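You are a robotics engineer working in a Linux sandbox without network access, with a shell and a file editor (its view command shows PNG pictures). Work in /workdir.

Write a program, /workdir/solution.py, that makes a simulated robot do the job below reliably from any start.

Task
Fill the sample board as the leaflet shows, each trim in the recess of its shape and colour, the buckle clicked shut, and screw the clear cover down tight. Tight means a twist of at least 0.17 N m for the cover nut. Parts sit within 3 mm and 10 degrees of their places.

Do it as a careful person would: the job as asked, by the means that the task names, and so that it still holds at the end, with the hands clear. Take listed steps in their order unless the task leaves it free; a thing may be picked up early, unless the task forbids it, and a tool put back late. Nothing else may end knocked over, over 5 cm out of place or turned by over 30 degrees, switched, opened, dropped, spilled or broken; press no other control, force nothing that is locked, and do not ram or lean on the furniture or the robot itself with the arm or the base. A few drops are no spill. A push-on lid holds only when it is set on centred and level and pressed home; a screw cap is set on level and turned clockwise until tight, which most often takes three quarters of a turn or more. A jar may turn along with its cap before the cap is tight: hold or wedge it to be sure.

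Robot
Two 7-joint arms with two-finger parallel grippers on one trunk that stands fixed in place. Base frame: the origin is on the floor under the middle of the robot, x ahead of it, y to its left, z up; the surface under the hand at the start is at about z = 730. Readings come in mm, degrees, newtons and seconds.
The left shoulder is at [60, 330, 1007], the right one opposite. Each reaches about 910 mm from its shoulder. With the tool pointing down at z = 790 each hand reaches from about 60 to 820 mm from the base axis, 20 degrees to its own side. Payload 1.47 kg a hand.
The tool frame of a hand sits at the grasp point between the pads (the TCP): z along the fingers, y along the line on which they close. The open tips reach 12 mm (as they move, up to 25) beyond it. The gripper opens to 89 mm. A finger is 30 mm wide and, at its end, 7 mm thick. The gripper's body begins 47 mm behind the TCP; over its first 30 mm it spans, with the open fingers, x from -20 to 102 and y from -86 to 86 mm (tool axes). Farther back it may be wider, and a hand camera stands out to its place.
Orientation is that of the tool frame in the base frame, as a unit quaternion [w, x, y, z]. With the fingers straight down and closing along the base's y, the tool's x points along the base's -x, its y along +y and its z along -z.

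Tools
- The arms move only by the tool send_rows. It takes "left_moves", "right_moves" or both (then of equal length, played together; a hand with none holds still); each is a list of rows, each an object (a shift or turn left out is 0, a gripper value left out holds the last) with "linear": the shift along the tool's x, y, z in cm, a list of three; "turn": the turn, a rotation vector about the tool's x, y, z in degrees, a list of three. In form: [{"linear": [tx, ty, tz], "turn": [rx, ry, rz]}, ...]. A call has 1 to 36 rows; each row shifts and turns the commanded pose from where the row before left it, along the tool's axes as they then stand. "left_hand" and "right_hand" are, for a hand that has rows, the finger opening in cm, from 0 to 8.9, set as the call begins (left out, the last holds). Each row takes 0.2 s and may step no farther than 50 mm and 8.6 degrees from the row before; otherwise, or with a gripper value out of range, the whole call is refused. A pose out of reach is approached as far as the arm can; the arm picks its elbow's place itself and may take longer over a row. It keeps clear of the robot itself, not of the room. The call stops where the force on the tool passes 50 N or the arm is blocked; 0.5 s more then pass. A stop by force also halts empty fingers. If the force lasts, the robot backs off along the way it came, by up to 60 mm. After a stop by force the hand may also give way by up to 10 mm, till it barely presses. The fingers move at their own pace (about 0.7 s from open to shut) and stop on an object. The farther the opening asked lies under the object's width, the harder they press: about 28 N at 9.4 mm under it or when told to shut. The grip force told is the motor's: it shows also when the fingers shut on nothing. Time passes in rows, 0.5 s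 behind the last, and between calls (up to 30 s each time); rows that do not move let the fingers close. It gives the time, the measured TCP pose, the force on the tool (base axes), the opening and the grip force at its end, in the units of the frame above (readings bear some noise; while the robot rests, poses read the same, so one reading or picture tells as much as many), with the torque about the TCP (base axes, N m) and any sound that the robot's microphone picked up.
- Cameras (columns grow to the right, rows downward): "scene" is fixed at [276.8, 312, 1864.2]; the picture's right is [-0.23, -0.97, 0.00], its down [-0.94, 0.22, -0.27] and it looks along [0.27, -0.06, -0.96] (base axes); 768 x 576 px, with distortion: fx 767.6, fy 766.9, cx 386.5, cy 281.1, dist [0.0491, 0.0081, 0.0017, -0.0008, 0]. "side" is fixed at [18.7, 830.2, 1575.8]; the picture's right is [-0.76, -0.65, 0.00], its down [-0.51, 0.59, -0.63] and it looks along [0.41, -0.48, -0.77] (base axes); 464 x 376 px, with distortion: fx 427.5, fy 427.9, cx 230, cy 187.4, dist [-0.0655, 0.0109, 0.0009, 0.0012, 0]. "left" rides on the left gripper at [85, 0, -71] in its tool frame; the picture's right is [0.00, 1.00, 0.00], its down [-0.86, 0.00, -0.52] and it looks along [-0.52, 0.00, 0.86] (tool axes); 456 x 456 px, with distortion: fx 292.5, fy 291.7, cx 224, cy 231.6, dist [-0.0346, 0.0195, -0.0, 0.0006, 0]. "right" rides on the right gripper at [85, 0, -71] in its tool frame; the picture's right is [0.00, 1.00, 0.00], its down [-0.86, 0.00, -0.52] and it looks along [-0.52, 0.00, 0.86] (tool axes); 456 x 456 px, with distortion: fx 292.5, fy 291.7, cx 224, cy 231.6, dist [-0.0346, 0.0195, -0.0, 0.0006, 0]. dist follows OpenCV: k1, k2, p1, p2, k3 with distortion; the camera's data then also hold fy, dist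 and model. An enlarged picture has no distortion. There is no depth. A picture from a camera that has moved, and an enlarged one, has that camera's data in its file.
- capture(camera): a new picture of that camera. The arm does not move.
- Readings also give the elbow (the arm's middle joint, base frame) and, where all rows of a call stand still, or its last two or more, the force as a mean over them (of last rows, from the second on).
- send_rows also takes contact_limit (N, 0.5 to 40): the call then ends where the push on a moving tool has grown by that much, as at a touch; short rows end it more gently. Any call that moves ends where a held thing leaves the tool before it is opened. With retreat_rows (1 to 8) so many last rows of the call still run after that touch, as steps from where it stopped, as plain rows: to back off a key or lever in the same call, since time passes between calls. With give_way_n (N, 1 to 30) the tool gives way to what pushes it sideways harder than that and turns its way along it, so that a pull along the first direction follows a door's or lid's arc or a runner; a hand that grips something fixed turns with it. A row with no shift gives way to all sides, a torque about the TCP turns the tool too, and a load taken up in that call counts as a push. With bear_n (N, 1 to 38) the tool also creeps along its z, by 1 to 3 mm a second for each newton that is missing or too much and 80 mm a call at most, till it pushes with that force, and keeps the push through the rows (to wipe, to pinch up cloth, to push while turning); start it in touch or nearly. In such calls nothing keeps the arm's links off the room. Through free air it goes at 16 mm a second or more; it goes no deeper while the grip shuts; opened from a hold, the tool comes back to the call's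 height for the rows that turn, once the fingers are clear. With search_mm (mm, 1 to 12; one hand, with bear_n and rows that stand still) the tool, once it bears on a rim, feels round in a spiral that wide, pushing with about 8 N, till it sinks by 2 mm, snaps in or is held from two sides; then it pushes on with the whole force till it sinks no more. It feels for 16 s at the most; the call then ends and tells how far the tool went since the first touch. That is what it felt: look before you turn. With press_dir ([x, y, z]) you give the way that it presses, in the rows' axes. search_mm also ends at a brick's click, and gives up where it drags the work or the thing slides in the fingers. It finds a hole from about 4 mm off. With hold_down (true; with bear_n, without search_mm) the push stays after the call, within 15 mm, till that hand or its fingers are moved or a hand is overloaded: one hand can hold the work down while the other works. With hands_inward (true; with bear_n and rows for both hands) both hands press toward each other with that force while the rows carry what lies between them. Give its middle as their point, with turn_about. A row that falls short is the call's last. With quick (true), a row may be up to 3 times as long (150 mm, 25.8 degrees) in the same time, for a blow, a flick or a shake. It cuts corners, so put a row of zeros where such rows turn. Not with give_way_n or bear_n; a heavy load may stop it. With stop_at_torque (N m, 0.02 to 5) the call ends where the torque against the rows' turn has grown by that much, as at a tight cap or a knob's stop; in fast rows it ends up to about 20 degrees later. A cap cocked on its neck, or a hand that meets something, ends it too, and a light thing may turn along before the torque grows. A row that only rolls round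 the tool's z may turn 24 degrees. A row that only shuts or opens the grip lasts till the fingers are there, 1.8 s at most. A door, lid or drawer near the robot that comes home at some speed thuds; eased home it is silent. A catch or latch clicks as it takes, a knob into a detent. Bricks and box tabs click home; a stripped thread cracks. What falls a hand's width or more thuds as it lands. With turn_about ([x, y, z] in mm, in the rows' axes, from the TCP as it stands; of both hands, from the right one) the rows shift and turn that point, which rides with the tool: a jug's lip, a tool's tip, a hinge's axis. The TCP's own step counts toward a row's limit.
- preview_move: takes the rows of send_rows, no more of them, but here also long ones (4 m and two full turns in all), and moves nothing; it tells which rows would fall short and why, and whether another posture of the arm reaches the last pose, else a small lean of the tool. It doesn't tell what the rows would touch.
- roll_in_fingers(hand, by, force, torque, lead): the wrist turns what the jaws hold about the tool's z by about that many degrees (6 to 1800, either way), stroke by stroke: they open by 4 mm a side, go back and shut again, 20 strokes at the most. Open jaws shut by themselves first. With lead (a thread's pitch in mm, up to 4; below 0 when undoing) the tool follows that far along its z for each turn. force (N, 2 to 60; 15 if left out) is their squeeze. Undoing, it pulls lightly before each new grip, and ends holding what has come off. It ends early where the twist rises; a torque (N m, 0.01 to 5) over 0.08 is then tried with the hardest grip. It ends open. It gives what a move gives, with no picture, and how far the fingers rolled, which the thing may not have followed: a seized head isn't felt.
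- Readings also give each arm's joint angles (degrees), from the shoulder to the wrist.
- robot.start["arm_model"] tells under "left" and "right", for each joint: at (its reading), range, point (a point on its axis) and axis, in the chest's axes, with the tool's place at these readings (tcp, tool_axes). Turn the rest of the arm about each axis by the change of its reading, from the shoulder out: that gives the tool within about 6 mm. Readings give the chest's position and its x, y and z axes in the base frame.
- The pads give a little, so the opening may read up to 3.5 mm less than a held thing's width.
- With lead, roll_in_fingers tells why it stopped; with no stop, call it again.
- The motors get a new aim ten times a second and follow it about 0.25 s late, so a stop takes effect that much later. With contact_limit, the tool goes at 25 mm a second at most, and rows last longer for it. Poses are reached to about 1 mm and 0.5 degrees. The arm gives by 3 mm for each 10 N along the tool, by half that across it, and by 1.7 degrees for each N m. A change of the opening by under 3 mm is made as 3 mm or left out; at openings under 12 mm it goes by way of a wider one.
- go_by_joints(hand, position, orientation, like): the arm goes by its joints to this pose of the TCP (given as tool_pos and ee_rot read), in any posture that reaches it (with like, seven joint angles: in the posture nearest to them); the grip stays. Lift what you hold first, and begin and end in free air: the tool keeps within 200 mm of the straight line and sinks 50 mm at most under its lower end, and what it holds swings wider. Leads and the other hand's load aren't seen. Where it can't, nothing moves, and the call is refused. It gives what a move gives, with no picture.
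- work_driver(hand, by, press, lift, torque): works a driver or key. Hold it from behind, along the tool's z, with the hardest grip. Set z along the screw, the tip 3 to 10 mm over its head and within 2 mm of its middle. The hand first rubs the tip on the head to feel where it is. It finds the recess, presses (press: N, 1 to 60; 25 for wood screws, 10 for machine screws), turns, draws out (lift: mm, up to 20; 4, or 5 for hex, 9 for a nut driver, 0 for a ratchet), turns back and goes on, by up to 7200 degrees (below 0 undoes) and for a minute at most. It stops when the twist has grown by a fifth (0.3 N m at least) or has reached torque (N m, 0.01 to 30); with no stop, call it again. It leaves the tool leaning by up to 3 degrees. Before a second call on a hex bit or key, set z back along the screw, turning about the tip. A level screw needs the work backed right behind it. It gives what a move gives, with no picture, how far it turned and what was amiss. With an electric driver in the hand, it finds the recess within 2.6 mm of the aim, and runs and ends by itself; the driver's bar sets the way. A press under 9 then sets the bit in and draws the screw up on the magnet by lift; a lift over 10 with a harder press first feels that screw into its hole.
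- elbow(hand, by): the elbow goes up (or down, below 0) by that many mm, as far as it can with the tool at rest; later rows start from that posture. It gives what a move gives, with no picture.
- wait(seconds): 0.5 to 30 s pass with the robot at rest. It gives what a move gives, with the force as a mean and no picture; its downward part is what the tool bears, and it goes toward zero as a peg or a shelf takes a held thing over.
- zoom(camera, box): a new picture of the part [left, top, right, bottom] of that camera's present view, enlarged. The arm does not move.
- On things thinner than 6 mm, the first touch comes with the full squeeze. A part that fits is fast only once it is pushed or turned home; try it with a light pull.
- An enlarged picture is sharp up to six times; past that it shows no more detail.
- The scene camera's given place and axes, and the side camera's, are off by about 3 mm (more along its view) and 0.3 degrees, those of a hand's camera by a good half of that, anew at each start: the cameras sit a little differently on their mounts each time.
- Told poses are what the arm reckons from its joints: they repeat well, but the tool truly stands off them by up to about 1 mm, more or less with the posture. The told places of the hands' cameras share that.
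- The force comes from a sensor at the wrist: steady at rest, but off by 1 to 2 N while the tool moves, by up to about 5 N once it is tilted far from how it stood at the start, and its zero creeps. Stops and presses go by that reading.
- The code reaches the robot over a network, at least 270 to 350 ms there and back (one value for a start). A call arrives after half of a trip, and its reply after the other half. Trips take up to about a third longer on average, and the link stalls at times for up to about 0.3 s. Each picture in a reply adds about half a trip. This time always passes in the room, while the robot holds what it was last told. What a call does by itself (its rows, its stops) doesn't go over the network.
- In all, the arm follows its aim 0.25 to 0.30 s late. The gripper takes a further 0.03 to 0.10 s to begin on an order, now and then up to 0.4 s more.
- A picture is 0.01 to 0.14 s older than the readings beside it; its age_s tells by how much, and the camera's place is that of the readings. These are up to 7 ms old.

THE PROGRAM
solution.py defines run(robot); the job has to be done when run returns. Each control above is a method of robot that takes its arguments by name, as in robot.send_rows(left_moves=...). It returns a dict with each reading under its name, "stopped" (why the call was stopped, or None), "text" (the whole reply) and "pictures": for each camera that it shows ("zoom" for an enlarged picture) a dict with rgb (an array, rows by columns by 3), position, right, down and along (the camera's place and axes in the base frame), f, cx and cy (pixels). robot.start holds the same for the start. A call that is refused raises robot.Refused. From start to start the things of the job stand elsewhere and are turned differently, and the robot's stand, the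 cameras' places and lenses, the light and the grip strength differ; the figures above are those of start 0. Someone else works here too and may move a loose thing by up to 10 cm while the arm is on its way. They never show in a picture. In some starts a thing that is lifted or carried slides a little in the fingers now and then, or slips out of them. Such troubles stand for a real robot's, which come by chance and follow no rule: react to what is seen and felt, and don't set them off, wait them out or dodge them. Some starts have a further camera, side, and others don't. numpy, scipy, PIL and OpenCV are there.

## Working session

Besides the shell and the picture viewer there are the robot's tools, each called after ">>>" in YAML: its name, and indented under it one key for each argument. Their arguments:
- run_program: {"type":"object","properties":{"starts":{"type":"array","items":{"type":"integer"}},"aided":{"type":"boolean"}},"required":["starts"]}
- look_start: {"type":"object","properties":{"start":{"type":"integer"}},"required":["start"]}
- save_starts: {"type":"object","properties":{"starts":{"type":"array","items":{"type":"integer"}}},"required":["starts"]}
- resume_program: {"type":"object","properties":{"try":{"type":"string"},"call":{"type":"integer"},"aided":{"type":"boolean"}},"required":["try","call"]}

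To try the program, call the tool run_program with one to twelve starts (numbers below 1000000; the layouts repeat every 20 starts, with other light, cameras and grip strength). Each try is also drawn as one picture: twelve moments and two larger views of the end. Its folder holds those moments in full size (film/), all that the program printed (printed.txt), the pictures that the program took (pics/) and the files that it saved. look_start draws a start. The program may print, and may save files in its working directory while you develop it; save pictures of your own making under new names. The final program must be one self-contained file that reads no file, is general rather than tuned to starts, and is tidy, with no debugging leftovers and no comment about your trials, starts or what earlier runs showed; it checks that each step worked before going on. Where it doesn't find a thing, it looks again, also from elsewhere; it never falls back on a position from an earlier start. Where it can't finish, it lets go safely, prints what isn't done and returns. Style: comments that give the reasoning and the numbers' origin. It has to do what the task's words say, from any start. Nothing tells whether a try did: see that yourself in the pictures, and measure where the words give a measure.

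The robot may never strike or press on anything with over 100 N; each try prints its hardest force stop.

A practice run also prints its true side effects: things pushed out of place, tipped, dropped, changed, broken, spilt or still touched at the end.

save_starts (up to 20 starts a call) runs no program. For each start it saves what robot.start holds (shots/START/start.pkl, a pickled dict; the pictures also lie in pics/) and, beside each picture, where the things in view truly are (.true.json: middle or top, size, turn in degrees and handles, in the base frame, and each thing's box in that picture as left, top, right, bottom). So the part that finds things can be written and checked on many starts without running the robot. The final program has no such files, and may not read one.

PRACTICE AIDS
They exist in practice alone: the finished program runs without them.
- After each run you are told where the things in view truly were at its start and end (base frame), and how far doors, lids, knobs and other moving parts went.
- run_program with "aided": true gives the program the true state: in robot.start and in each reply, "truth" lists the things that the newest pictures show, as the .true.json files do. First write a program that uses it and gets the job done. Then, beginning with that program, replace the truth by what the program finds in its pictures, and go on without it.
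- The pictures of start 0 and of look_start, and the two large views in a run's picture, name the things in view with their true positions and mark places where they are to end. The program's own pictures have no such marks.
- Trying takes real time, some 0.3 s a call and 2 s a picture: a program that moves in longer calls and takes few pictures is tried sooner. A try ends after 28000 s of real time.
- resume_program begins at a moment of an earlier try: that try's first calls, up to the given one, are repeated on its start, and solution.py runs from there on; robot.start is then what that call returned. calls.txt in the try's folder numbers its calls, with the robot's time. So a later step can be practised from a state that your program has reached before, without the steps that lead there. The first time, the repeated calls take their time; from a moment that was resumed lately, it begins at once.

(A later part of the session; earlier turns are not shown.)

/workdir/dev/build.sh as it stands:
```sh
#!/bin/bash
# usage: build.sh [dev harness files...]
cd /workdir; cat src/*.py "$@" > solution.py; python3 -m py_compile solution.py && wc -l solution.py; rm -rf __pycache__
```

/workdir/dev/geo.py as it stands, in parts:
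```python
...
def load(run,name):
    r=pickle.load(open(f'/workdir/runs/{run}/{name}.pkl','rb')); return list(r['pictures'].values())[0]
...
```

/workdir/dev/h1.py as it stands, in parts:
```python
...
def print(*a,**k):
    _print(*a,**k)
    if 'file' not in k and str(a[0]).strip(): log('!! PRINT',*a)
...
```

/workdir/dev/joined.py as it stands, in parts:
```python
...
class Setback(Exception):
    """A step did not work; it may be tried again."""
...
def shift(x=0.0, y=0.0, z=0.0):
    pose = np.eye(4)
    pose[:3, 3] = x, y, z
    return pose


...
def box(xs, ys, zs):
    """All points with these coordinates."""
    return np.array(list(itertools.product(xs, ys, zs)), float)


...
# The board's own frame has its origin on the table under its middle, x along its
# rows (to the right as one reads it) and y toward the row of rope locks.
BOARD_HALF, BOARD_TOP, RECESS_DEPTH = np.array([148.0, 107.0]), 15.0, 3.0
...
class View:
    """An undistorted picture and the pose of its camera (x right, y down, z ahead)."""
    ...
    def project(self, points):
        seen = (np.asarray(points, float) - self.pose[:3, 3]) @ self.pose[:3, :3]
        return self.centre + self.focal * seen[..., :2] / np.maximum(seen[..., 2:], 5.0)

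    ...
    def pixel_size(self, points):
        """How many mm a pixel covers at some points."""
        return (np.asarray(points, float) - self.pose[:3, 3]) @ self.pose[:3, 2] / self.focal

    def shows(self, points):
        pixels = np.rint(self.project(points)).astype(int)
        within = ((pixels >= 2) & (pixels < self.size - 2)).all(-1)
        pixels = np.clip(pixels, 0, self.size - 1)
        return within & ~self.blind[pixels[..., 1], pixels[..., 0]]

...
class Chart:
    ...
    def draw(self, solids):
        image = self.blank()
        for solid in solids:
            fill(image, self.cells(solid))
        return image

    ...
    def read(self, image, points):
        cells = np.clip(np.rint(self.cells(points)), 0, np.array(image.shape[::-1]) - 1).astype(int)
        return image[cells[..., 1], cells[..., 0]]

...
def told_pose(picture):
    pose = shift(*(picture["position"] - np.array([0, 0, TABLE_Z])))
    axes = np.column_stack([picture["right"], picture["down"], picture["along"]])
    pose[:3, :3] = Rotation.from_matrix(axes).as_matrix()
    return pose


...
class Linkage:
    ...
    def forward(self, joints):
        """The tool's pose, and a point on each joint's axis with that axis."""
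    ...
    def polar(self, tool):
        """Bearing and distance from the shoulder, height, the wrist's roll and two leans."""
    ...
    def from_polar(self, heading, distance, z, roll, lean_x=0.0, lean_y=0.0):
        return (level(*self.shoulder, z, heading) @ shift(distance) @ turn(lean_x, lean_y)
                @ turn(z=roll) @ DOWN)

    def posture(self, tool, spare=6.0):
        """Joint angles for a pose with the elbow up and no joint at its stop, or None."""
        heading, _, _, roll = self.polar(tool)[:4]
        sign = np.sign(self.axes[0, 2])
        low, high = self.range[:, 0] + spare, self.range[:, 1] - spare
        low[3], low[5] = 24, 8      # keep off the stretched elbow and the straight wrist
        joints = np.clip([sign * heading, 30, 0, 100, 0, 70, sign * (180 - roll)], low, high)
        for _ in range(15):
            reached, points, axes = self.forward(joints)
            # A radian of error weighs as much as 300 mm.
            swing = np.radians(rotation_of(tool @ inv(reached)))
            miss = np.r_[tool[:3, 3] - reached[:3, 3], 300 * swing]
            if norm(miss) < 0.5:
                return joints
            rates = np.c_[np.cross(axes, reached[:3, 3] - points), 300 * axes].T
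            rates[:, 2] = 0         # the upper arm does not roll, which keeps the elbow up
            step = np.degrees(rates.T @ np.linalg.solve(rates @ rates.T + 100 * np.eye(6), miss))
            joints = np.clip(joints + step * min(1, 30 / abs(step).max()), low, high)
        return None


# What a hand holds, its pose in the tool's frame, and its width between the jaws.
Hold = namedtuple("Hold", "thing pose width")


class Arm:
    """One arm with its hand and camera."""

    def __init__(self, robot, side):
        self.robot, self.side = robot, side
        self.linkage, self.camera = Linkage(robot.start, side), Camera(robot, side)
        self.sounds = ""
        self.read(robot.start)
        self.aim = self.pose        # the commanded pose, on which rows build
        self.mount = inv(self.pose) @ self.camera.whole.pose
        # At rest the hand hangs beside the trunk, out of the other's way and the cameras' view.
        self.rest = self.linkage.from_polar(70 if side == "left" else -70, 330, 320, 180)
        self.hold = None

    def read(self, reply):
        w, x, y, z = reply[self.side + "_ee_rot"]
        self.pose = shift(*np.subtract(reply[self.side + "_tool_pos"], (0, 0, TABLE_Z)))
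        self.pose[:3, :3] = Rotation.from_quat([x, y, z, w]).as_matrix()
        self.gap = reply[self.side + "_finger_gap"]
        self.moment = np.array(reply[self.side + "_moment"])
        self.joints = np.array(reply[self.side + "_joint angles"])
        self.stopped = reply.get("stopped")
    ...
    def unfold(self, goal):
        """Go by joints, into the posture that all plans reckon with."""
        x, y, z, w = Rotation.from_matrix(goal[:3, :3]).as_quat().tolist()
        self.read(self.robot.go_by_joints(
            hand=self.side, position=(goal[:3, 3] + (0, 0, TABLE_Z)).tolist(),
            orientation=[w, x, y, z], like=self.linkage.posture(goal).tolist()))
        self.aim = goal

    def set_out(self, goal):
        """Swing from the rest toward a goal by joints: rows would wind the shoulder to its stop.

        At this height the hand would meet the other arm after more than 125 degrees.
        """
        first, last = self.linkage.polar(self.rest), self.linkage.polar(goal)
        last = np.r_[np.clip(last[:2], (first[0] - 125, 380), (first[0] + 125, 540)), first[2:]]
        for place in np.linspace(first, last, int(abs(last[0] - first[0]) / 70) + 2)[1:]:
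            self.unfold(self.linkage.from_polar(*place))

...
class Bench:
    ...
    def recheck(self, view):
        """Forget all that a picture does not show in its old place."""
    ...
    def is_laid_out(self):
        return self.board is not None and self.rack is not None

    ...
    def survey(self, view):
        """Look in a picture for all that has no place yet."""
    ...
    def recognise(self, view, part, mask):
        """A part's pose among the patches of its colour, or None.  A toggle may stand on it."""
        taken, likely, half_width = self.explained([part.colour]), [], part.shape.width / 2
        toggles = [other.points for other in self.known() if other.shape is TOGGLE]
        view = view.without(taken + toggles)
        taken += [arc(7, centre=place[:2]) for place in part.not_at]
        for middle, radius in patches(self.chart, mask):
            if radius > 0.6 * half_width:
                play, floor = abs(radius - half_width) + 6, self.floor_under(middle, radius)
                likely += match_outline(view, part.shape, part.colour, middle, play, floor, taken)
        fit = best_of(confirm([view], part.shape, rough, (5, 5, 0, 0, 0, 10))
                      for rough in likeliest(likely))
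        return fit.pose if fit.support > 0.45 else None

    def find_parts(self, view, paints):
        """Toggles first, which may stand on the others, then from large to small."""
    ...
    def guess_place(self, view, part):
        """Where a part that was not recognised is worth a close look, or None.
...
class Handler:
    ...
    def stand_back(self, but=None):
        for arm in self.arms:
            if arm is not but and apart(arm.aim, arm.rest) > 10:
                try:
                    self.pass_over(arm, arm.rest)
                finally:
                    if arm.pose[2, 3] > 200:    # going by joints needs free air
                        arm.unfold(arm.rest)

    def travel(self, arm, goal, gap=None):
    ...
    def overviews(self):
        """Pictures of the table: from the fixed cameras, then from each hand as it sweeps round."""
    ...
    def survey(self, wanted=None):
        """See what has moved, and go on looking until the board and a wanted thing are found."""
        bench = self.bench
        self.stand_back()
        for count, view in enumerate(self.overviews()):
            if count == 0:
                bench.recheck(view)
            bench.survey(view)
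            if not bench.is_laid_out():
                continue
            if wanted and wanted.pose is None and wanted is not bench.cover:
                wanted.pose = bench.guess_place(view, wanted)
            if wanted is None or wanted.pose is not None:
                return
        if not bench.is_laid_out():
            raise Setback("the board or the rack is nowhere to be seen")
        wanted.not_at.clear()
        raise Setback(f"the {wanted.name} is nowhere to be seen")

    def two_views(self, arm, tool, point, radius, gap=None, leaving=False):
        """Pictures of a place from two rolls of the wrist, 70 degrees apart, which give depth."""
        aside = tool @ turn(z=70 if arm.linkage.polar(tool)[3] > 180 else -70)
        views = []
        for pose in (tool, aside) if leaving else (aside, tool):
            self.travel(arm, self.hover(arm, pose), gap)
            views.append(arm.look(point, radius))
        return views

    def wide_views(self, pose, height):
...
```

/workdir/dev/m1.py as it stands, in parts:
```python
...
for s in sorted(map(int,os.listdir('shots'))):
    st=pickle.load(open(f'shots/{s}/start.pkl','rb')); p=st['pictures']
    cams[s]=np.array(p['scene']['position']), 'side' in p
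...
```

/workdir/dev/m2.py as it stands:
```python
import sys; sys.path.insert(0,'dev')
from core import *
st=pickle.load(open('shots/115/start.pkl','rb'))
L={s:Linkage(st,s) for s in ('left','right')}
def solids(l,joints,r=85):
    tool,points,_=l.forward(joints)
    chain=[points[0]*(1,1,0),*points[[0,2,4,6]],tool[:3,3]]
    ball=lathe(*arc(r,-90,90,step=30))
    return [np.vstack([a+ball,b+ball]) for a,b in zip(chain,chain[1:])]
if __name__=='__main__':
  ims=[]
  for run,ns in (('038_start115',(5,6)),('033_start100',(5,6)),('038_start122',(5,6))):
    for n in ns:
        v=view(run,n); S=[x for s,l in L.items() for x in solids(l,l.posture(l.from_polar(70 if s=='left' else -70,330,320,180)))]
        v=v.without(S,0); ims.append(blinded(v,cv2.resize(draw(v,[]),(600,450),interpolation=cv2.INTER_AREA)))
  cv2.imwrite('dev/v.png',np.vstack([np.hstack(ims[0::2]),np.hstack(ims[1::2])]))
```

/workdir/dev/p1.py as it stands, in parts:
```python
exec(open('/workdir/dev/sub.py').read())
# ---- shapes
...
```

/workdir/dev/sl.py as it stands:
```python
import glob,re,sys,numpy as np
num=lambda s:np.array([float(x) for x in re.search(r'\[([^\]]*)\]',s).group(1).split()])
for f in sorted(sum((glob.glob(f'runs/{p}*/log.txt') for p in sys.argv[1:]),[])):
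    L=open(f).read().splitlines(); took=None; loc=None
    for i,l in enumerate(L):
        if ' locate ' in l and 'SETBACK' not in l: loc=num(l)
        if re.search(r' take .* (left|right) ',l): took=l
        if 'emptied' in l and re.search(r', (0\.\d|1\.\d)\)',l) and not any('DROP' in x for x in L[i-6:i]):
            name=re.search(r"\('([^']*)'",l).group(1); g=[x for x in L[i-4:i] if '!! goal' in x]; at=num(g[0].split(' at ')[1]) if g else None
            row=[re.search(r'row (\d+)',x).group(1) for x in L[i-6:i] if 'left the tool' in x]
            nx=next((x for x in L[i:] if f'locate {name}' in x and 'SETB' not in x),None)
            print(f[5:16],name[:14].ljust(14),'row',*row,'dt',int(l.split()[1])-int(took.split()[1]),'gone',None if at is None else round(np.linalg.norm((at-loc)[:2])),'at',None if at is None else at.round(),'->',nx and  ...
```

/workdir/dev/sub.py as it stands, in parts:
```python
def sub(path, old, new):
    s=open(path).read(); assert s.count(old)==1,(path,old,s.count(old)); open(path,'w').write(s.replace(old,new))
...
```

View /workdir/dev/v.png

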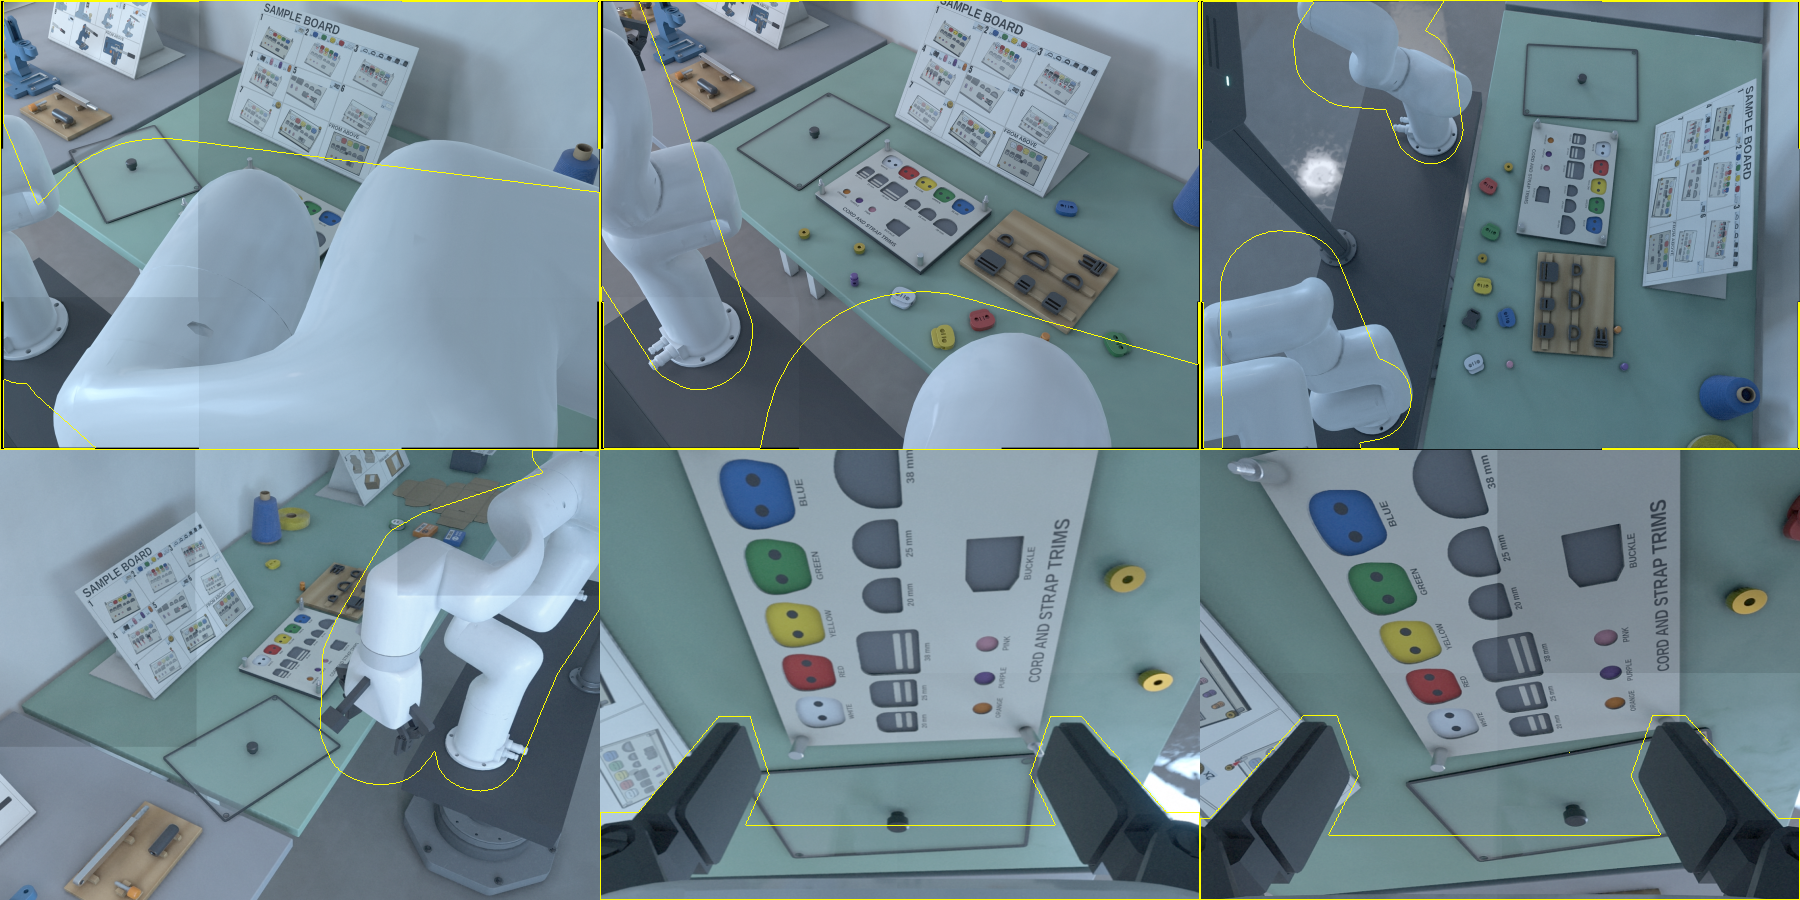

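```bash
cd /workdir && cat > dev/m3.py <<'E'
import sys; sys.path.insert(0,'dev')
from m2 import *
cams=pickle.load(open('dev/cams.pkl','rb'))
area=box(range(220,801,20),range(-420,761,20),(0,))
def hidden(l,joints,cam,r=90):
    tool,points,_=l.forward(joints)
    chain=[*points[[0,2,4,6]],tool[:3,3]]
    balls=np.vstack([np.linspace(a,b,8) for a,b in zip(chain,chain[1:])])-cam
    rays=area-cam; rays/=norm(rays,axis=1,keepdims=True)
    return (norm(np.cross(rays[:,None],balls),axis=2).min(1)<r).mean()
C=[(70,330),(70,450),(70,560),(70,620),(90,330),(90,450),(90,560)]
J={s:[l.posture(l.from_polar(h*(1 if s=='left' else -1),d,320,180)) for h,d in C] for s,l in L.items()}
print([j is not None and j.round() for j in J['left']])
for k,(c,_) in sorted(cams.items()):
    for s,l in L.items():
        h=np.array([hidden(l,j,c-(0,0,730)) for j in J[s]])*100
        if h[0]>2: print(k,c.round(),s,h.round())
E
python3 dev/m3.py
```

```text
[array([-70., -29.,   0., 131.,  -0.,  79.,   0.]), array([-70.,  -6.,   0., 110.,  -0.,  76.,   0.]), array([-70.,  16.,   0.,  82.,  -0.,  81.,   0.]), array([-70.,  32.,   0.,  59.,  -0.,  89.,   0.]), array([-90., -29.,   0., 131.,  -0.,  79.,   0.]), array([-90.,  -6.,   0., 110.,  -0.,  76.,   0.]), array([-90.,  16.,   0.,  82.,  -0.,  81.,   0.])]
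13 [  63.  118. 1850.] left [3. 3. 3. 3. 2. 2. 0.]
15 [  35.   53. 2200.] left [2. 3. 2. 2. 0. 1. 0.]
16 [  85.  289. 2182.] left [4. 4. 4. 4. 0. 0. 0.]
17 [ -30.   26. 2148.] left [4. 4. 4. 4. 4. 3. 2.]
18 [  27.  134. 2193.] left [4. 4. 4. 3. 1. 1. 1.]
19 [  59.  143. 2221.] left [3. 3. 3. 3. 0. 0. 0.]
23 [ -61.  209. 2158.] left [9. 9. 8. 7. 7. 6. 4.]
26 [ -78.   74. 2129.] left [7. 7. 6. 6. 7. 6. 4.]
32 [  29.   88. 2152.] left [3. 3. 3. 3. 1. 1. 1.]
33 [  35.  357. 2217.] left [6. 7. 6. 6. 0. 1. 0.]
37 [  -9.  365. 2155.] left [ 9. 10.  9.  8.  4.  3.  2.]
40 [  73.  575. 2140.] left [8. 9. 9. 8. 0. 0. 0.]
41 [ -19.  283. 2155.] left [8. 8. 8. 7. 4. 4. 3.]
43 [   8.  171. 1812.] left [8. 8. 6. 6. 8. 6. 3.]
45 [ 225. -739. 1384.] right [ 23.  98. 100.  85.   0.   0.   0.]
53 [   5.  283. 1834.] left [11. 12. 10.  8.  9.  8.  5.]
55 [  -3.   15. 2182.] left [3. 3. 3. 3. 3. 2. 1.]
58 [  -8.  168. 1821.] left [9. 9. 7. 6. 9. 7. 4.]
59 [   4.  257. 2212.] left [6. 6. 6. 5. 2. 2. 1.]
62 [ -77.   73. 1814.] left [12. 10.  8.  7. 15. 10.  6.]
72 [ -42.  -38. 2112.] left [4. 4. 4. 3. 5. 4. 2.]
74 [-108.  315. 2193.] left [13. 14. 12. 10. 10.  8.  6.]
75 [  38.  116. 2208.] left [3. 3. 3. 3. 0. 0. 0.]
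80 [ -35.  392. 2139.] left [11. 12. 11.  9.  7.  5.  4.]
81 [  22.   16. 1814.] left [3. 3. 3. 3. 5. 3. 1.]
89 [ -71.  -91. 2180.] left [4. 4. 4. 4. 5. 4. 2.]
90 [ -28.  118. 2202.] left [5. 6. 5. 5. 4. 3. 2.]
95 [ -46.   53. 2171.] left [5. 5. 5. 4. 5. 4. 2.]
98 [-132.  171. 2149.] left [12. 12. 10.  9. 11.  9.  6.]
99 [ -98.  353. 2176.] left [14. 14. 12. 11. 10.  9.  6.]
100 [ -77. -265. 1560.] left [3. 2. 2. 2. 5. 3. 2.]
100 [ -77. -265. 1560.] right [27. 20.  4.  2. 39. 23.  3.]
102 [ -75.  214. 2178.] left [ 9. 10.  8.  7.  8.  6.  4.]
115 [-107. -387. 1509.] right [85. 63. 24. 11. 92. 62. 23.]
1000 [ 120.  380. 2187.] left [4. 4. 4. 4. 0. 0. 0.]
1003 [ -13.   20. 1787.] left [5. 5. 4. 4. 9. 6. 2.]
1021 [ -16. -124. 1778.] left [2. 2. 2. 2. 6. 3. 1.]
1022 [ -14.  -27. 2172.] left [3. 3. 3. 3. 3. 2. 1.]
1028 [ -60. -163. 1983.] left [3. 3. 3. 3. 6. 4. 2.]
1035 [ -77.  111. 2180.] left [7. 8. 7. 6. 7. 5. 3.]
1038 [  24.  294. 2190.] left [6. 6. 6. 5. 2. 1. 1.]
1051 [ -65.  270. 1829.] left [18. 18. 14. 11. 18. 15.  9.]
1052 [  -4.   87. 2140.] left [4. 4. 4. 4. 3. 2. 1.]
1053 [ -66.  386. 2182.] left [12. 13. 12. 10.  8.  7.  5.]
1056 [ 102.  194. 1822.] left [2. 2. 2. 2. 0. 0. 0.]
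1059 [  63.  118. 2244.] left [2. 2. 2. 2. 0. 0. 0.]
1060 [ 100.  184. 2186.] left [2. 2. 2. 2. 0. 0. 0.]
1061 [ -49.  264. 2150.] left [ 9. 10.  8.  7.  6.  6.  4.]
1066 [ -15.   -5. 2150.] left [3. 4. 3. 3. 3. 2. 1.]
1073 [  62.   94. 2216.] left [2. 2. 2. 2. 0. 0. 0.]
1075 [  42.  220. 2212.] left [4. 4. 4. 4. 0. 0. 0.]
1077 [  38.  346. 2175.] left [6. 6. 6. 6. 0. 1. 1.]
1079 [  88.  250. 1872.] left [4. 4. 4. 3. 0. 0. 0.]
1081 [  71.  274. 1814.] left [6. 6. 5. 5. 2. 1. 1.]
1083 [  39.  107. 2181.] left [3. 3. 3. 3. 0. 1. 0.]
1087 [ 118.  409. 1814.] left [6. 6. 6. 5. 0. 0. 0.]
1089 [   3.  152. 2244.] left [5. 5. 4. 4. 2. 2. 1.]
1095 [  89.  149. 2224.] left [2. 2. 2. 2. 0. 0. 0.]
1098 [  12.  273. 2189.] left [6. 6. 6. 5. 2. 1. 1.]
```

```bash
cd /workdir && cat > dev/m4.py <<'E'
import sys; sys.path.insert(0,'dev')
from m2 import *
import os
ims=[]
for s in sorted(map(int,os.listdir('shots'))):
    st=pickle.load(open(f'shots/{s}/start.pkl','rb'))
    for name in ('side',):
        p=st['pictures'][name]; v=View(p['rgb'],told_pose(p),p['f'],(p['cx'],p['cy']),np.zeros(3))
        pts=np.array([(60,950,320),(60,-950,320),np.array(st['pictures']['scene']['position'])-(0,0,730)]); sh=v.shows(pts)&(v.pixel_size(pts)>0.3)
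        if sh.any():
            im=np.ascontiguousarray(draw(v,[]))
            for u in v.project(pts[sh]): cv2.circle(im,tuple(u.astype(int)),6,(0,0,255),2)
            cv2.putText(im,str(s),(5,20),0,.7,(0,255,255),2); ims.append(cv2.resize(im,(400,324))); print(s,sh)
ims=ims[:12]; ims+=[ims[0]*0]*(-len(ims)%4)
cv2.imwrite('dev/v.png',np.vstack([np.hstack(ims[k:k+4]) for k in range(0,len(ims),4)]))
E
python3 dev/m4.py | tr '\n' ' '
```

```text
9 [ True False False] 10 [False  True False] 19 [ True  True False] 24 [False  True False] 28 [ True False False] 31 [False  True False] 38 [False  True False] 39 [ True False False] 1009 [ True False False] 1010 [False  True False] 1022 [False  True False] 1029 [ True False False] 1031 [ True False False] 1062 [False  True False] 1068 [False  True False] 1072 [False  True False] 1090 [False  True False] 1092 [False  True False] 1095 [ True  True False] 1098 [False  True False] 
```

View /workdir/dev/v.png

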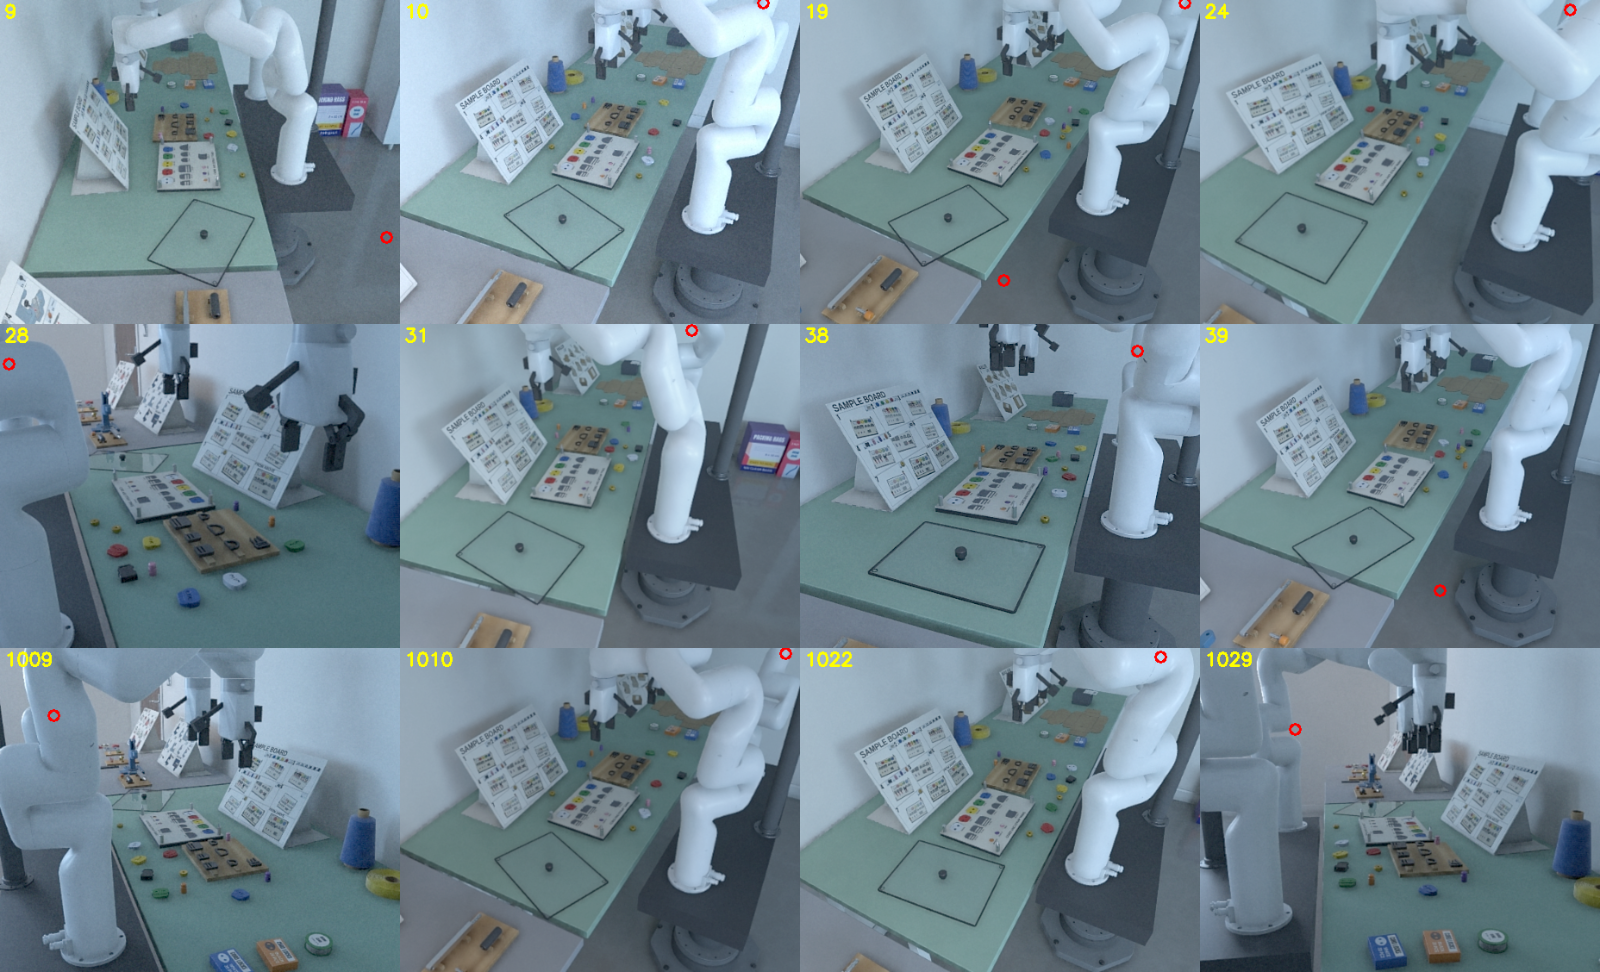

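```bash
cd /workdir && cat > dev/m4.py <<'E'
import sys; sys.path.insert(0,'dev')
from m2 import *
import os
ims=[]
def V(p): return View(p['rgb'],told_pose(p),p['f'],(p['cx'],p['cy']),np.zeros(3))
for s in sorted(map(int,os.listdir('shots'))):
    st=pickle.load(open(f'shots/{s}/start.pkl','rb'))
    for name in ('scene','left','right'):
      for o in ('scene','side'):
        if o==name: continue
        v=V(st['pictures'][name])
        pts=np.array([np.array(st['pictures'][o]['position'])-(0,0,730)]); sh=v.shows(pts)&(v.pixel_size(pts)>0.1)
        if sh.any():
            im=np.ascontiguousarray(draw(v,[]))
            for u in v.project(pts[sh]): cv2.circle(im,tuple(u.astype(int)),16,(0,0,255),2)
            cv2.putText(im,str(s),(5,20),0,.7,(0,255,255),2); ims.append(cv2.resize(im,(500,400))); print(s,name,o,sh)
for s in (38,24,1010):
    st=pickle.load(open(f'shots/{s}/start.pkl','rb')); v=V(st['pictures']['side']); im=cv2.resize(draw(v,[]),None,fx=2,fy=2)
    for y in (-800,-1000,-1200,-1400):
        u=v.project([(200,y,0),(700,y,0)])*2; cv2.line(im,*[tuple(x.astype(int)) for x in u],(0,0,255),1)
    ims.append(im[:400,400:900])
ims=ims[-6:]; ims+=[ims[0]*0]*(-len(ims)%3)
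cv2.imwrite('dev/v.png',np.vstack([np.hstack(ims[k:k+3]) for k in range(0,len(ims),3)]))
E
python3 dev/m4.py | tr '\n' ' '
```

```text
(no output)
```

View /workdir/dev/v.png

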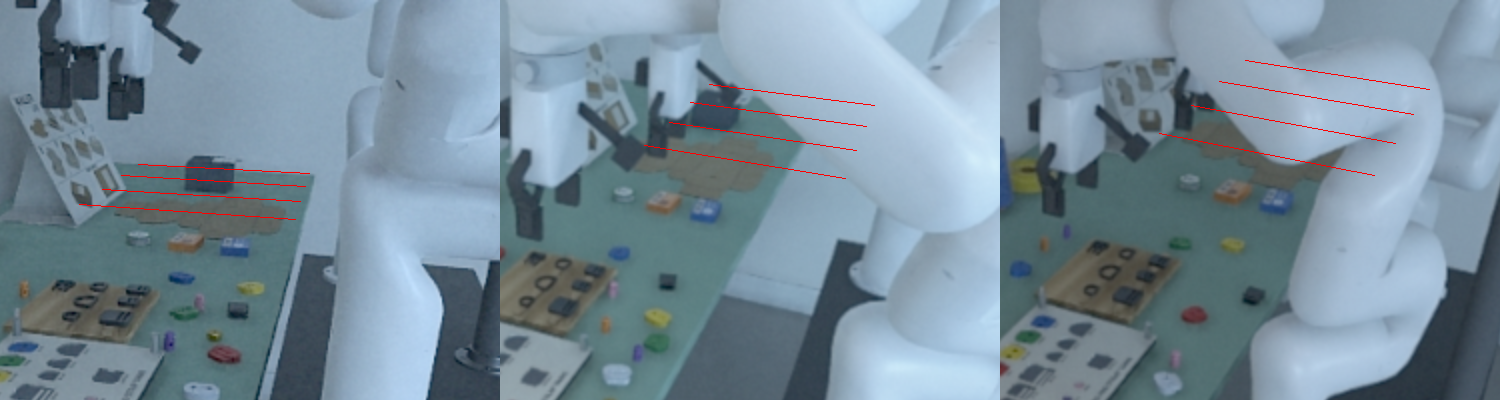

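```bash
cd /workdir && grep -v -E "recheck|set out|survey None|PRINT" runs/038_start115/log.txt | sed -E 's/missing \[.*\] sup.*view/view/; s/rope lock/lock/g' | awk '$1>430 && $1<1500' | cut -c1-150 | grep -v survey | head -90
```

```text
 438   880  locate red lock [ 443.03 -284.15    0.35] yaw 173.8 tilt 0.0 moved [ 1.41 -0.2   0.35]  sup [0.1, 0.19, 0.78, 0.76] view 89
 442   888  take red lock left square polar [-58. 719.  29. 232.  -0.   0.] gap 49 37.3 36.7 28.0 N held [ 6.89 -0.15 28.96] F [0.1 0.1 0.3] sup [0.91
 446   900   track [-4.08  4.56  1.1 ] -0.09 sup [0.82] view 91
 447   900   hold [ 0.14 -0.03 -0.01] [ 0.   -0.34 -0.11]  sup [0.88] view 92
 449   905   lower [ 0.09  0.51 -0.63] -0.0 F [0.4 0.6 0. ]
 454   912   track [ 0.25 -0.16  0.05] -0.01 sup [0.71] view 94
 454   912 SEATED red lock [ 0.6   0.38 -0.89] yaw -0.1 tilt 1.7  sup [0.83, 0.83] view 94
 454   912 !! mere look white lock [ 402.6  -556.52   -0.  ] yaw -87.9 tilt 0.0
 468   945 !! SETBACK in locate the white lock is not where it was sup [0.16, 0.3, 0.31, 0.54] view 98
 488   957 !! mere look white lock [ 593.01 -544.28    0.  ] yaw 72.6 tilt 0.0
 497  1011 !! SETBACK in locate the white lock is not where it was sup [0.13, 0.32, 0.32, 0.28] view 104
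 518  1030 !! mere look white lock [ 401.8  -546.86    0.  ] yaw -90.6 tilt 0.0
 528  1074 !! SETBACK in locate the white lock is not where it was sup [0.2, 0.31, 0.31, 0.35] view 110
 549  1092 !! mere look white lock [ 403.86 -568.73    0.  ] yaw 88.5 tilt 0.0
 560  1140 !! SETBACK in locate the white lock is not where it was sup [0.13, 0.32, 0.35, 0.44] view 116
 591  1208 !! SETBACK in locate the white lock is not where it was sup [0.16, 0.29, 0.31, 0.3] view 122
 612  1229 !! mere look white lock [ 588.73 -543.3     0.  ] yaw -75.7 tilt 0.0
 621  1289 !! SETBACK in locate the white lock is not where it was sup [0.13, 0.33, 0.33, 0.41] view 128
 642  1310 !! guess white lock [ 577.5 -503.5    0. ] yaw 0.0 tilt 0.0
 642  1310 !! mere look white lock [ 577.5 -503.5    0. ] yaw 0.0 tilt 0.0
 651  1355 !! SETBACK in locate the white lock is not where it was sup [0.1, 0.3, 0.31, 0.37] view 134
 672  1371 !! mere look white lock [ 401.74 -546.      0.  ] yaw -93.1 tilt 0.0
 677  1404  locate white lock [ 411.6  -535.4    16.83] yaw -81.4 tilt 67.7 moved [ 4.74 10.22 13.38]  sup [0.1, 0.1, 0.55, 0.63] view 138
 677  1404 !! mere look white lock [ 411.6  -535.4    16.83] yaw -81.4 tilt 67.7
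 677  1404 !! SETBACK in seat_trim the white lock is where no hand can get at it sup [] view 138
 697  1414 !! guess white lock [ 413.5 -543.     0. ] yaw 0.0 tilt 0.0
 697  1414 !! mere look white lock [ 413.5 -543.     0. ] yaw 0.0 tilt 0.0
 707  1459 !! SETBACK in locate the white lock is not where it was sup [0.16, 0.32, 0.32, 0.49] view 144
 727  1472 !! mere look white lock [ 583.89 -533.44   -0.  ] yaw -50.2 tilt 0.0
 736  1528 !! SETBACK in locate the white lock is not where it was sup [0.14, 0.31, 0.31, 0.36] view 150
 757  1549 !! guess white lock [ 737.5 -614.     0. ] yaw 0.0 tilt 0.0
 757  1549 !! mere look white lock [ 737.5 -614.     0. ] yaw 0.0 tilt 0.0
 762  1583 !! SETBACK in locate the white lock is not where it was sup [0.02, 0.03, 0.21, 0.27] view 154
 782  1594 !! guess white lock [ 910.5 -614.5    0. ] yaw 0.0 tilt 0.0
 782  1594 !! SETBACK in mere_look the white lock is out of reach sup [] view 156
 806  1654  locate 38 mm strap ring [560.75 -84.15  19.62] yaw -90.0 tilt 0.0 moved [-3.09  4.95  0.62]  sup [0.12, 0.14, 0.79, 0.79] view 160
 810  1661  take 38 mm strap ring left square polar [-40. 650.  46. 310.  -0.  -0.] gap 46 33.5 33.3 28.4 N held [-0.33  0.   25.87] F [-0.2  0.1  0.2
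 813  1666   track [-3.96  4.57  1.08] -0.05 sup [0.7] view 162
 814  1666   hold [-0.45 -0.02 -0.01] [-0.05 -0.17 -0.16]  sup [0.92] view 163
 816  1671   lower [-0.    0.28  1.16] -0.0 F [-0.1 -0.1  0.6]
 821  1678   track [ 0.17 -0.28 -0.45] 0.04 sup [0.73] view 165
 821  1678 SEATED 38 mm strap ring [ 0.29  0.17 -0.24] yaw 0.3 tilt 0.6  sup [0.77, 0.77] view 165
 825  1686  locate 25 mm strap ring [ 560.51 -159.31   19.7 ] yaw -90.0 tilt 0.0 moved [-3.57  5.43  0.7 ]  sup [0.13, 0.1, 0.12, 0.88] view 167
 829  1697  take 25 mm strap ring left square polar [-44. 700.  46. 134.   0.   0.] gap 39 27.0 26.9 27.8 N held [ 0.4  -0.   26.54] F [-0.1  0.   0.4
 832  1704   track [-0.2  -0.18  0.18] 0.06 sup [0.71] view 169
 833  1704   hold [-0.02  0.01 -0.  ] [-0.11 -0.2  -0.13]  sup [0.95] view 170
 835  1709   lower [-0.13  0.18  0.85] 0.3 F [ 0.  -0.1  0.7]
 840  1716   track [ 0.03  0.13 -0.12] -0.08 sup [0.67] view 172
 840  1716 SEATED 25 mm strap ring [-0.19  0.4  -0.48] yaw 0.0 tilt 0.5  sup [0.87, 0.87] view 172
 844  1724  locate 20 mm strap ring [560.5  -14.27  19.36] yaw -89.9 tilt 0.0 moved [-3.27  4.58  0.36]  sup [0.12, 0.11, 0.13, 0.86] view 174
 848  1735  take 20 mm strap ring left square polar [-35. 607.  46. 305.  -0.  -0.] gap 36 24.5 24.5 28.3 N held [ 0.2   0.   26.32] F [-0.4 -0.1  0.5
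 851  1740   track [-0.04  0.54  0.57] 0.05 sup [0.74] view 176
 852  1740   hold [ 0.25  0.08 -0.01] [ 0.15 -0.16 -0.29]  sup [0.88] view 177
 854  1745   lower [ 0.05 -0.05  0.81] 0.1 F [-0.6 -0.2  0.8]
 859  1752   track [ 0.25 -0.26  0.09] 0.03 sup [0.69] view 179
 859  1752 SEATED 20 mm strap ring [-0.07  0.02 -0.19] yaw -0.6 tilt 1.1  sup [0.76, 0.76] view 179
 863  1760  locate 38 mm ladder buckle [495.6  -24.33  19.44] yaw -90.0 tilt 0.0 moved [-6.66 13.43  7.44]  sup [0.11, 0.1, 0.1, 0.87] view 181
 867  1772  take 38 mm ladder buckle left square polar [-39. 561.  46. 129.   0.   0.] gap 55 42.9 42.8 28.1 N held [ 0.27  0.   27.91] F [-0.4  0.   
 870  1778   track [-0.12 -0.83 -0.49] -0.05 sup [0.68] view 183
 871  1778   hold [-0.39 -0.02 -0.  ] [-0.07 -0.08  0.11]  sup [0.87] view 184
 873  1784   lower [-0.32  0.35 -0.68] 0.1 F [-0.6  0.   0.6]
 878  1791   track [0.23 0.38 0.04] -0.0 sup [0.72] view 186
 878  1791 SEATED 38 mm ladder buckle [ 0.38  0.22 -0.33] yaw 0.3 tilt 0.7  sup [0.83, 0.83] view 186
 898  1800 !! guess 25 mm ladder buckle [ 515.5 -120.    12. ] yaw 0.0 tilt 0.0
 908  1842 !! SETBACK in locate the 25 mm ladder buckle is not where it was sup [0.1, 0.12, 0.26, 0.26] view 192
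 929  1856 !! guess 25 mm ladder buckle [403.  255.5  15. ] yaw 0.0 tilt 0.0
 939  1896 !! SETBACK in locate the white lock is not where it was sup [0.26, 0.32, 0.43, 0.43] view 198
 959  1908 !! guess 25 mm ladder buckle [402.5 255.5  15. ] yaw 0.0 tilt 0.0
 969  1949 !! SETBACK in locate the 25 mm ladder buckle is not where it was sup [0.11, 0.25, 0.28, 0.29] view 204
 990  1966 !! guess 25 mm ladder buckle [531.05 276.39  12.  ] yaw -89.9 tilt 0.0
 996  1995   track [-3.87  4.4   0.77] 0.07 sup [0.75] view 208
1000  2008 !! SETBACK in locate the 25 mm ladder buckle is not where it was sup [0.21, 0.49, 0.49, 0.56] view 210
1020  2023 !! guess 25 mm ladder buckle [414.5 418.5   3. ] yaw 0.0 tilt 0.0
1030  2062 !! SETBACK in locate the 25 mm ladder buckle is not where it was sup [0.1, 0.29, 0.31, 0.35] view 216
1050  2074 !! guess 25 mm ladder buckle [391.5 427.    3. ] yaw 0.0 tilt 0.0
1060  2115 !! SETBACK in locate the 25 mm ladder buckle is not where it was sup [0.09, 0.21, 0.22, 0.34] view 222
1080  2128 !! guess 25 mm ladder buckle [353.5 394.5   0. ] yaw 0.0 tilt 0.0
1080  2128 !! mere look 25 mm ladder buckle [353.5 394.5   0. ] yaw 0.0 tilt 0.0
1091  2168 !! SETBACK in locate the 25 mm ladder buckle is not where it was sup [0.03, 0.19, 0.23, 0.23] view 228
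1112  2182 !! guess 25 mm ladder buckle [361.5 438.    3. ] yaw 0.0 tilt 0.0
1123  2222 !! SETBACK in locate the 25 mm ladder buckle is not where it was sup [0.09, 0.23, 0.26, 0.34] view 234
1143  2233 !! guess 25 mm ladder buckle [408. 421.   3.] yaw 0.0 tilt 0.0
1153  2273 !! SETBACK in locate the 25 mm ladder buckle is not where it was sup [0.09, 0.2, 0.26, 0.34] view 240
1173  2287 !! guess 25 mm ladder buckle [580.5 601.5   3. ] yaw 0.0 tilt 0.0
1182  2325 !! SETBACK in locate the 25 mm ladder buckle is not where it was sup [0.08, 0.23, 0.29, 0.41] view 246
1202  2336 !! guess 25 mm ladder buckle [445.  407.5   3. ] yaw 0.0 tilt 0.0
1211  2375 !! SETBACK in locate the 25 mm ladder buckle is not where it was sup [0.1, 0.25, 0.25, 0.34] view 252
1231  2386 !! guess 25 mm ladder buckle [506.5 429.    3. ] yaw 0.0 tilt 0.0
1240  2426 !! SETBACK in locate the 25 mm ladder buckle is not where it was sup [0.08, 0.25, 0.3, 0.3] view 258
1260  2439 !! guess 20 mm ladder buckle [ 422.5 -536.5    0. ] yaw 0.0 tilt 0.0
```

```bash
cd /workdir && cp -r src dev/src_038 && cat dev/sub.py && python3 - <<'E'
exec(open('dev/sub.py').read())
sub(D,'''            joints = np.clip(joints + step * min(1, 30 / abs(step).max()), low, high)
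        return None
''','''            joints = np.clip(joints + step * min(1, 30 / abs(step).max()), low, high)
        return None

    def hides(self, tool, camera):
        """The share of the table in reach that the links, 90 mm in radius, hide from a camera."""
        chain = np.vstack([self.forward(self.posture(tool))[1], tool[:3, 3]])
        links = np.linspace(chain[:-1], chain[1:], 8).reshape(-1, 3) - camera[:3, 3]
        rays = box(range(200, 801, 20), range(-600, 601, 20), (0,)) - camera[:3, 3]
        rays /= norm(rays, axis=1, keepdims=True)
        return (norm(np.cross(rays[:, None], links), axis=2).min(1) < 90).mean()
''')
sub(D,'''        # At rest the hand hangs beside the trunk, out of the other's way and the cameras' view.
        self.rest = self.linkage.from_polar(70 if side == "left" else -70, 330, 320, 180)
        self.hold = None
''','''        self.hold = None
        # It rests folded beside the trunk, out of the other's way; or else stretched out along
        # the aisle, if the scene camera then sees a tenth more of the table.
        outward, scene = 1 if side == "left" else -1, told_pose(robot.start["pictures"]["scene"])
        self.folded = self.linkage.from_polar(70 * outward, 330, 320, 180)
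        stretched = self.linkage.from_polar(90 * outward, 620, 320, 180)
        gain = self.linkage.hides(self.folded, scene) - self.linkage.hides(stretched, scene)
        self.rest = stretched if gain > 0.1 else self.folded
''')
sub(D,'''        At this height the hand would meet the other arm after more than 125 degrees.
        """
        first, last = self.linkage.polar(self.rest), self.linkage.polar(goal)
        last = np.r_[np.clip(last[:2], (first[0] - 125, 380), (first[0] + 125, 540)), first[2:]]
''','''        At this height the hand would meet the other arm at a bearing of more than 55 degrees.
        """
        first, last = self.linkage.polar(self.rest), self.linkage.polar(goal)
        last = np.r_[np.clip(last[:2], (-55, 380), (55, 540)), first[2:]]
''')
sub(F,'''            arm.unfold(arm.rest)
            if not plain:''','''            arm.unfold(arm.folded)
            if not plain:''')
sub(F,'''        """See what has moved, and go on looking until the board and a wanted thing are found."""
        bench = self.bench
        self.stand_back()
        for count, view in enumerate(self.overviews()):
            if count == 0:
                bench.recheck(view)
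            bench.survey(view)
            if not bench.is_laid_out():
                continue
            if wanted and wanted.pose is None and wanted is not bench.cover:
                wanted.pose = bench.guess_place(view, wanted)
            if wanted is None or wanted.pose is not None:
                return
        if not bench.is_laid_out():
            raise Setback("the board or the rack is nowhere to be seen")
        wanted.not_at.clear()
        raise Setback(f"the {wanted.name} is nowhere to be seen")
''','''        """See what has moved, and go on looking until the board and a wanted thing are found.

        After two vain looks for it, and after every three more, it may be hidden from the fixed
        cameras: all pictures are then taken before any guess is followed.
        """
        bench, guess = self.bench, None
        thorough = wanted and len(wanted.not_at) % 3 == 2
        self.stand_back()
        for count, view in enumerate(self.overviews()):
            if count == 0:
                bench.recheck(view)
            bench.survey(view)
            if not bench.is_laid_out():
                continue
            found = wanted is None or wanted.pose is not None
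            if not found and guess is None and wanted is not bench.cover:
                guess = bench.guess_place(view, wanted)
            if not thorough and (found or guess is not None):
                break
        if not bench.is_laid_out():
            raise Setback("the board or the rack is nowhere to be seen")
        if not found:
            wanted.pose = guess
            if guess is None:
                wanted.not_at.clear()
                raise Setback(f"the {wanted.name} is nowhere to be seen")
''')
sub(E,'''        return fit.pose if fit.support > 0.45 else None

    def find_parts''','''        # Weak likenesses count only until two of them have proved false.
        return fit.pose if fit.support > (0.45 if len(part.not_at) < 2 else 0.6) else None

    def find_parts''')
E
cat > dev/m3.py <<'E'
import sys; sys.path.insert(0,'dev')
from m2 import *
cams=pickle.load(open('dev/cams.pkl','rb'))
for k,(c,_) in sorted(cams.items()):
    for s,l in L.items():
        o=1 if s=='left' else -1
        a,b=(l.hides(l.from_polar(h*o,d,320,180),shift(*c-(0,0,730))) for h,d in ((70,330),(90,620)))
        if a-b>0.05 or a>0.11: print(k,c.round(),s,round(a,2),round(b,2))
E
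python3 dev/m3.py; python3 dev/sl.py 038 | cut -c1-200; grep -h "did not get\|!! stopped\|REFUSED" runs/038*/log.txt | cut -c12-90 | sort | uniq -c
```

```text
def sub(path, old, new):
    s=open(path).read(); assert s.count(old)==1,(path,old,s.count(old)); open(path,'w').write(s.replace(old,new))
A,B,C,D,E,F,G=['/workdir/src/'+n+'.py' for n in 'a_geometry b_vision c_finding d_arm e_bench f_handler g_job'.split()]
H='/workdir/dev/h1.py'
40 [  73.  575. 2140.] left 0.06 0.0
45 [ 225. -739. 1384.] right 0.25 0.0
53 [   5.  283. 1834.] left 0.08 0.02
62 [ -77.   73. 1814.] left 0.08 0.02
74 [-108.  315. 2193.] left 0.1 0.03
80 [ -35.  392. 2139.] left 0.08 0.02
98 [-132.  171. 2149.] left 0.08 0.03
99 [ -98.  353. 2176.] left 0.1 0.03
100 [ -77. -265. 1560.] right 0.45 0.07
115 [-107. -387. 1509.] right 0.98 0.19
1051 [ -65.  270. 1829.] left 0.14 0.04
1053 [ -66.  386. 2182.] left 0.09 0.02
038_start11 blue rope lock row 27 dt 7 gone 255 at [593. 113.  53.] -> ([-33.0, 10.0, 15.0], '0.0')
038_start11 25 mm ladder b row 27 dt 8 gone 355 at [362. 244.  52.] -> ([-1.0, -21.0, 15.0], '0.0')
038_start12 38 mm strap ri row 3 dt 2 gone None at None -> ([564.0, 10.0, 18.0], '22.7')
038_start12 blue rope lock row 28 dt 9 gone 207 at [477.  49.  63.] -> ([-33.0, -5.0, 15.0], '0.0')
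038_start12 blue rope lock row 11 dt 5 gone 144 at [ 504. -135.   64.] -> ([6.0, -111.0, 0.0], '0.0')
038_start12 yellow rope lo row 5 dt 12 gone 280 at [562. 189.  52.] -> ([-10.0, -16.0, 15.0], '0.0')
038_start12 38 mm strap ri row 9 dt 4 gone 138 at [588. 102.  54.] -> ([20.0, -22.0, 13.0], '29.3')
038_start12 25 mm strap ri row 12 dt 5 gone 120 at [631.   8.  59.] -> ([-10.0, -39.0, 17.0], '22.6')
038_start12 pink toggle    row 12 dt 14 gone 378 at [508. 298.  64.] -> ([-2.0, 1.0, 23.0], '90.0')
      1 !! stopped send_rows stopped in row 11 (left hand): the held thing left the too
      3 !! stopped send_rows stopped in row 12 (left hand): the held thing left the too
      2 !! stopped send_rows stopped in row 27 (left hand): the held thing left the too
      1 !! stopped send_rows stopped in row 28 (left hand): the held thing left the too
      1 !! stopped send_rows stopped in row 3 (left hand): the held thing left the tool
      1 !! stopped send_rows stopped in row 5 (left hand): the held thing left the tool
      1 !! stopped send_rows stopped in row 9 (left hand): the held thing left the tool
```

```bash
cd /workdir && rm -rf runs/038*/pics runs/034*/pics 2>/dev/null; dev/build.sh dev/h1.py
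```

```text
2537 solution.py
```

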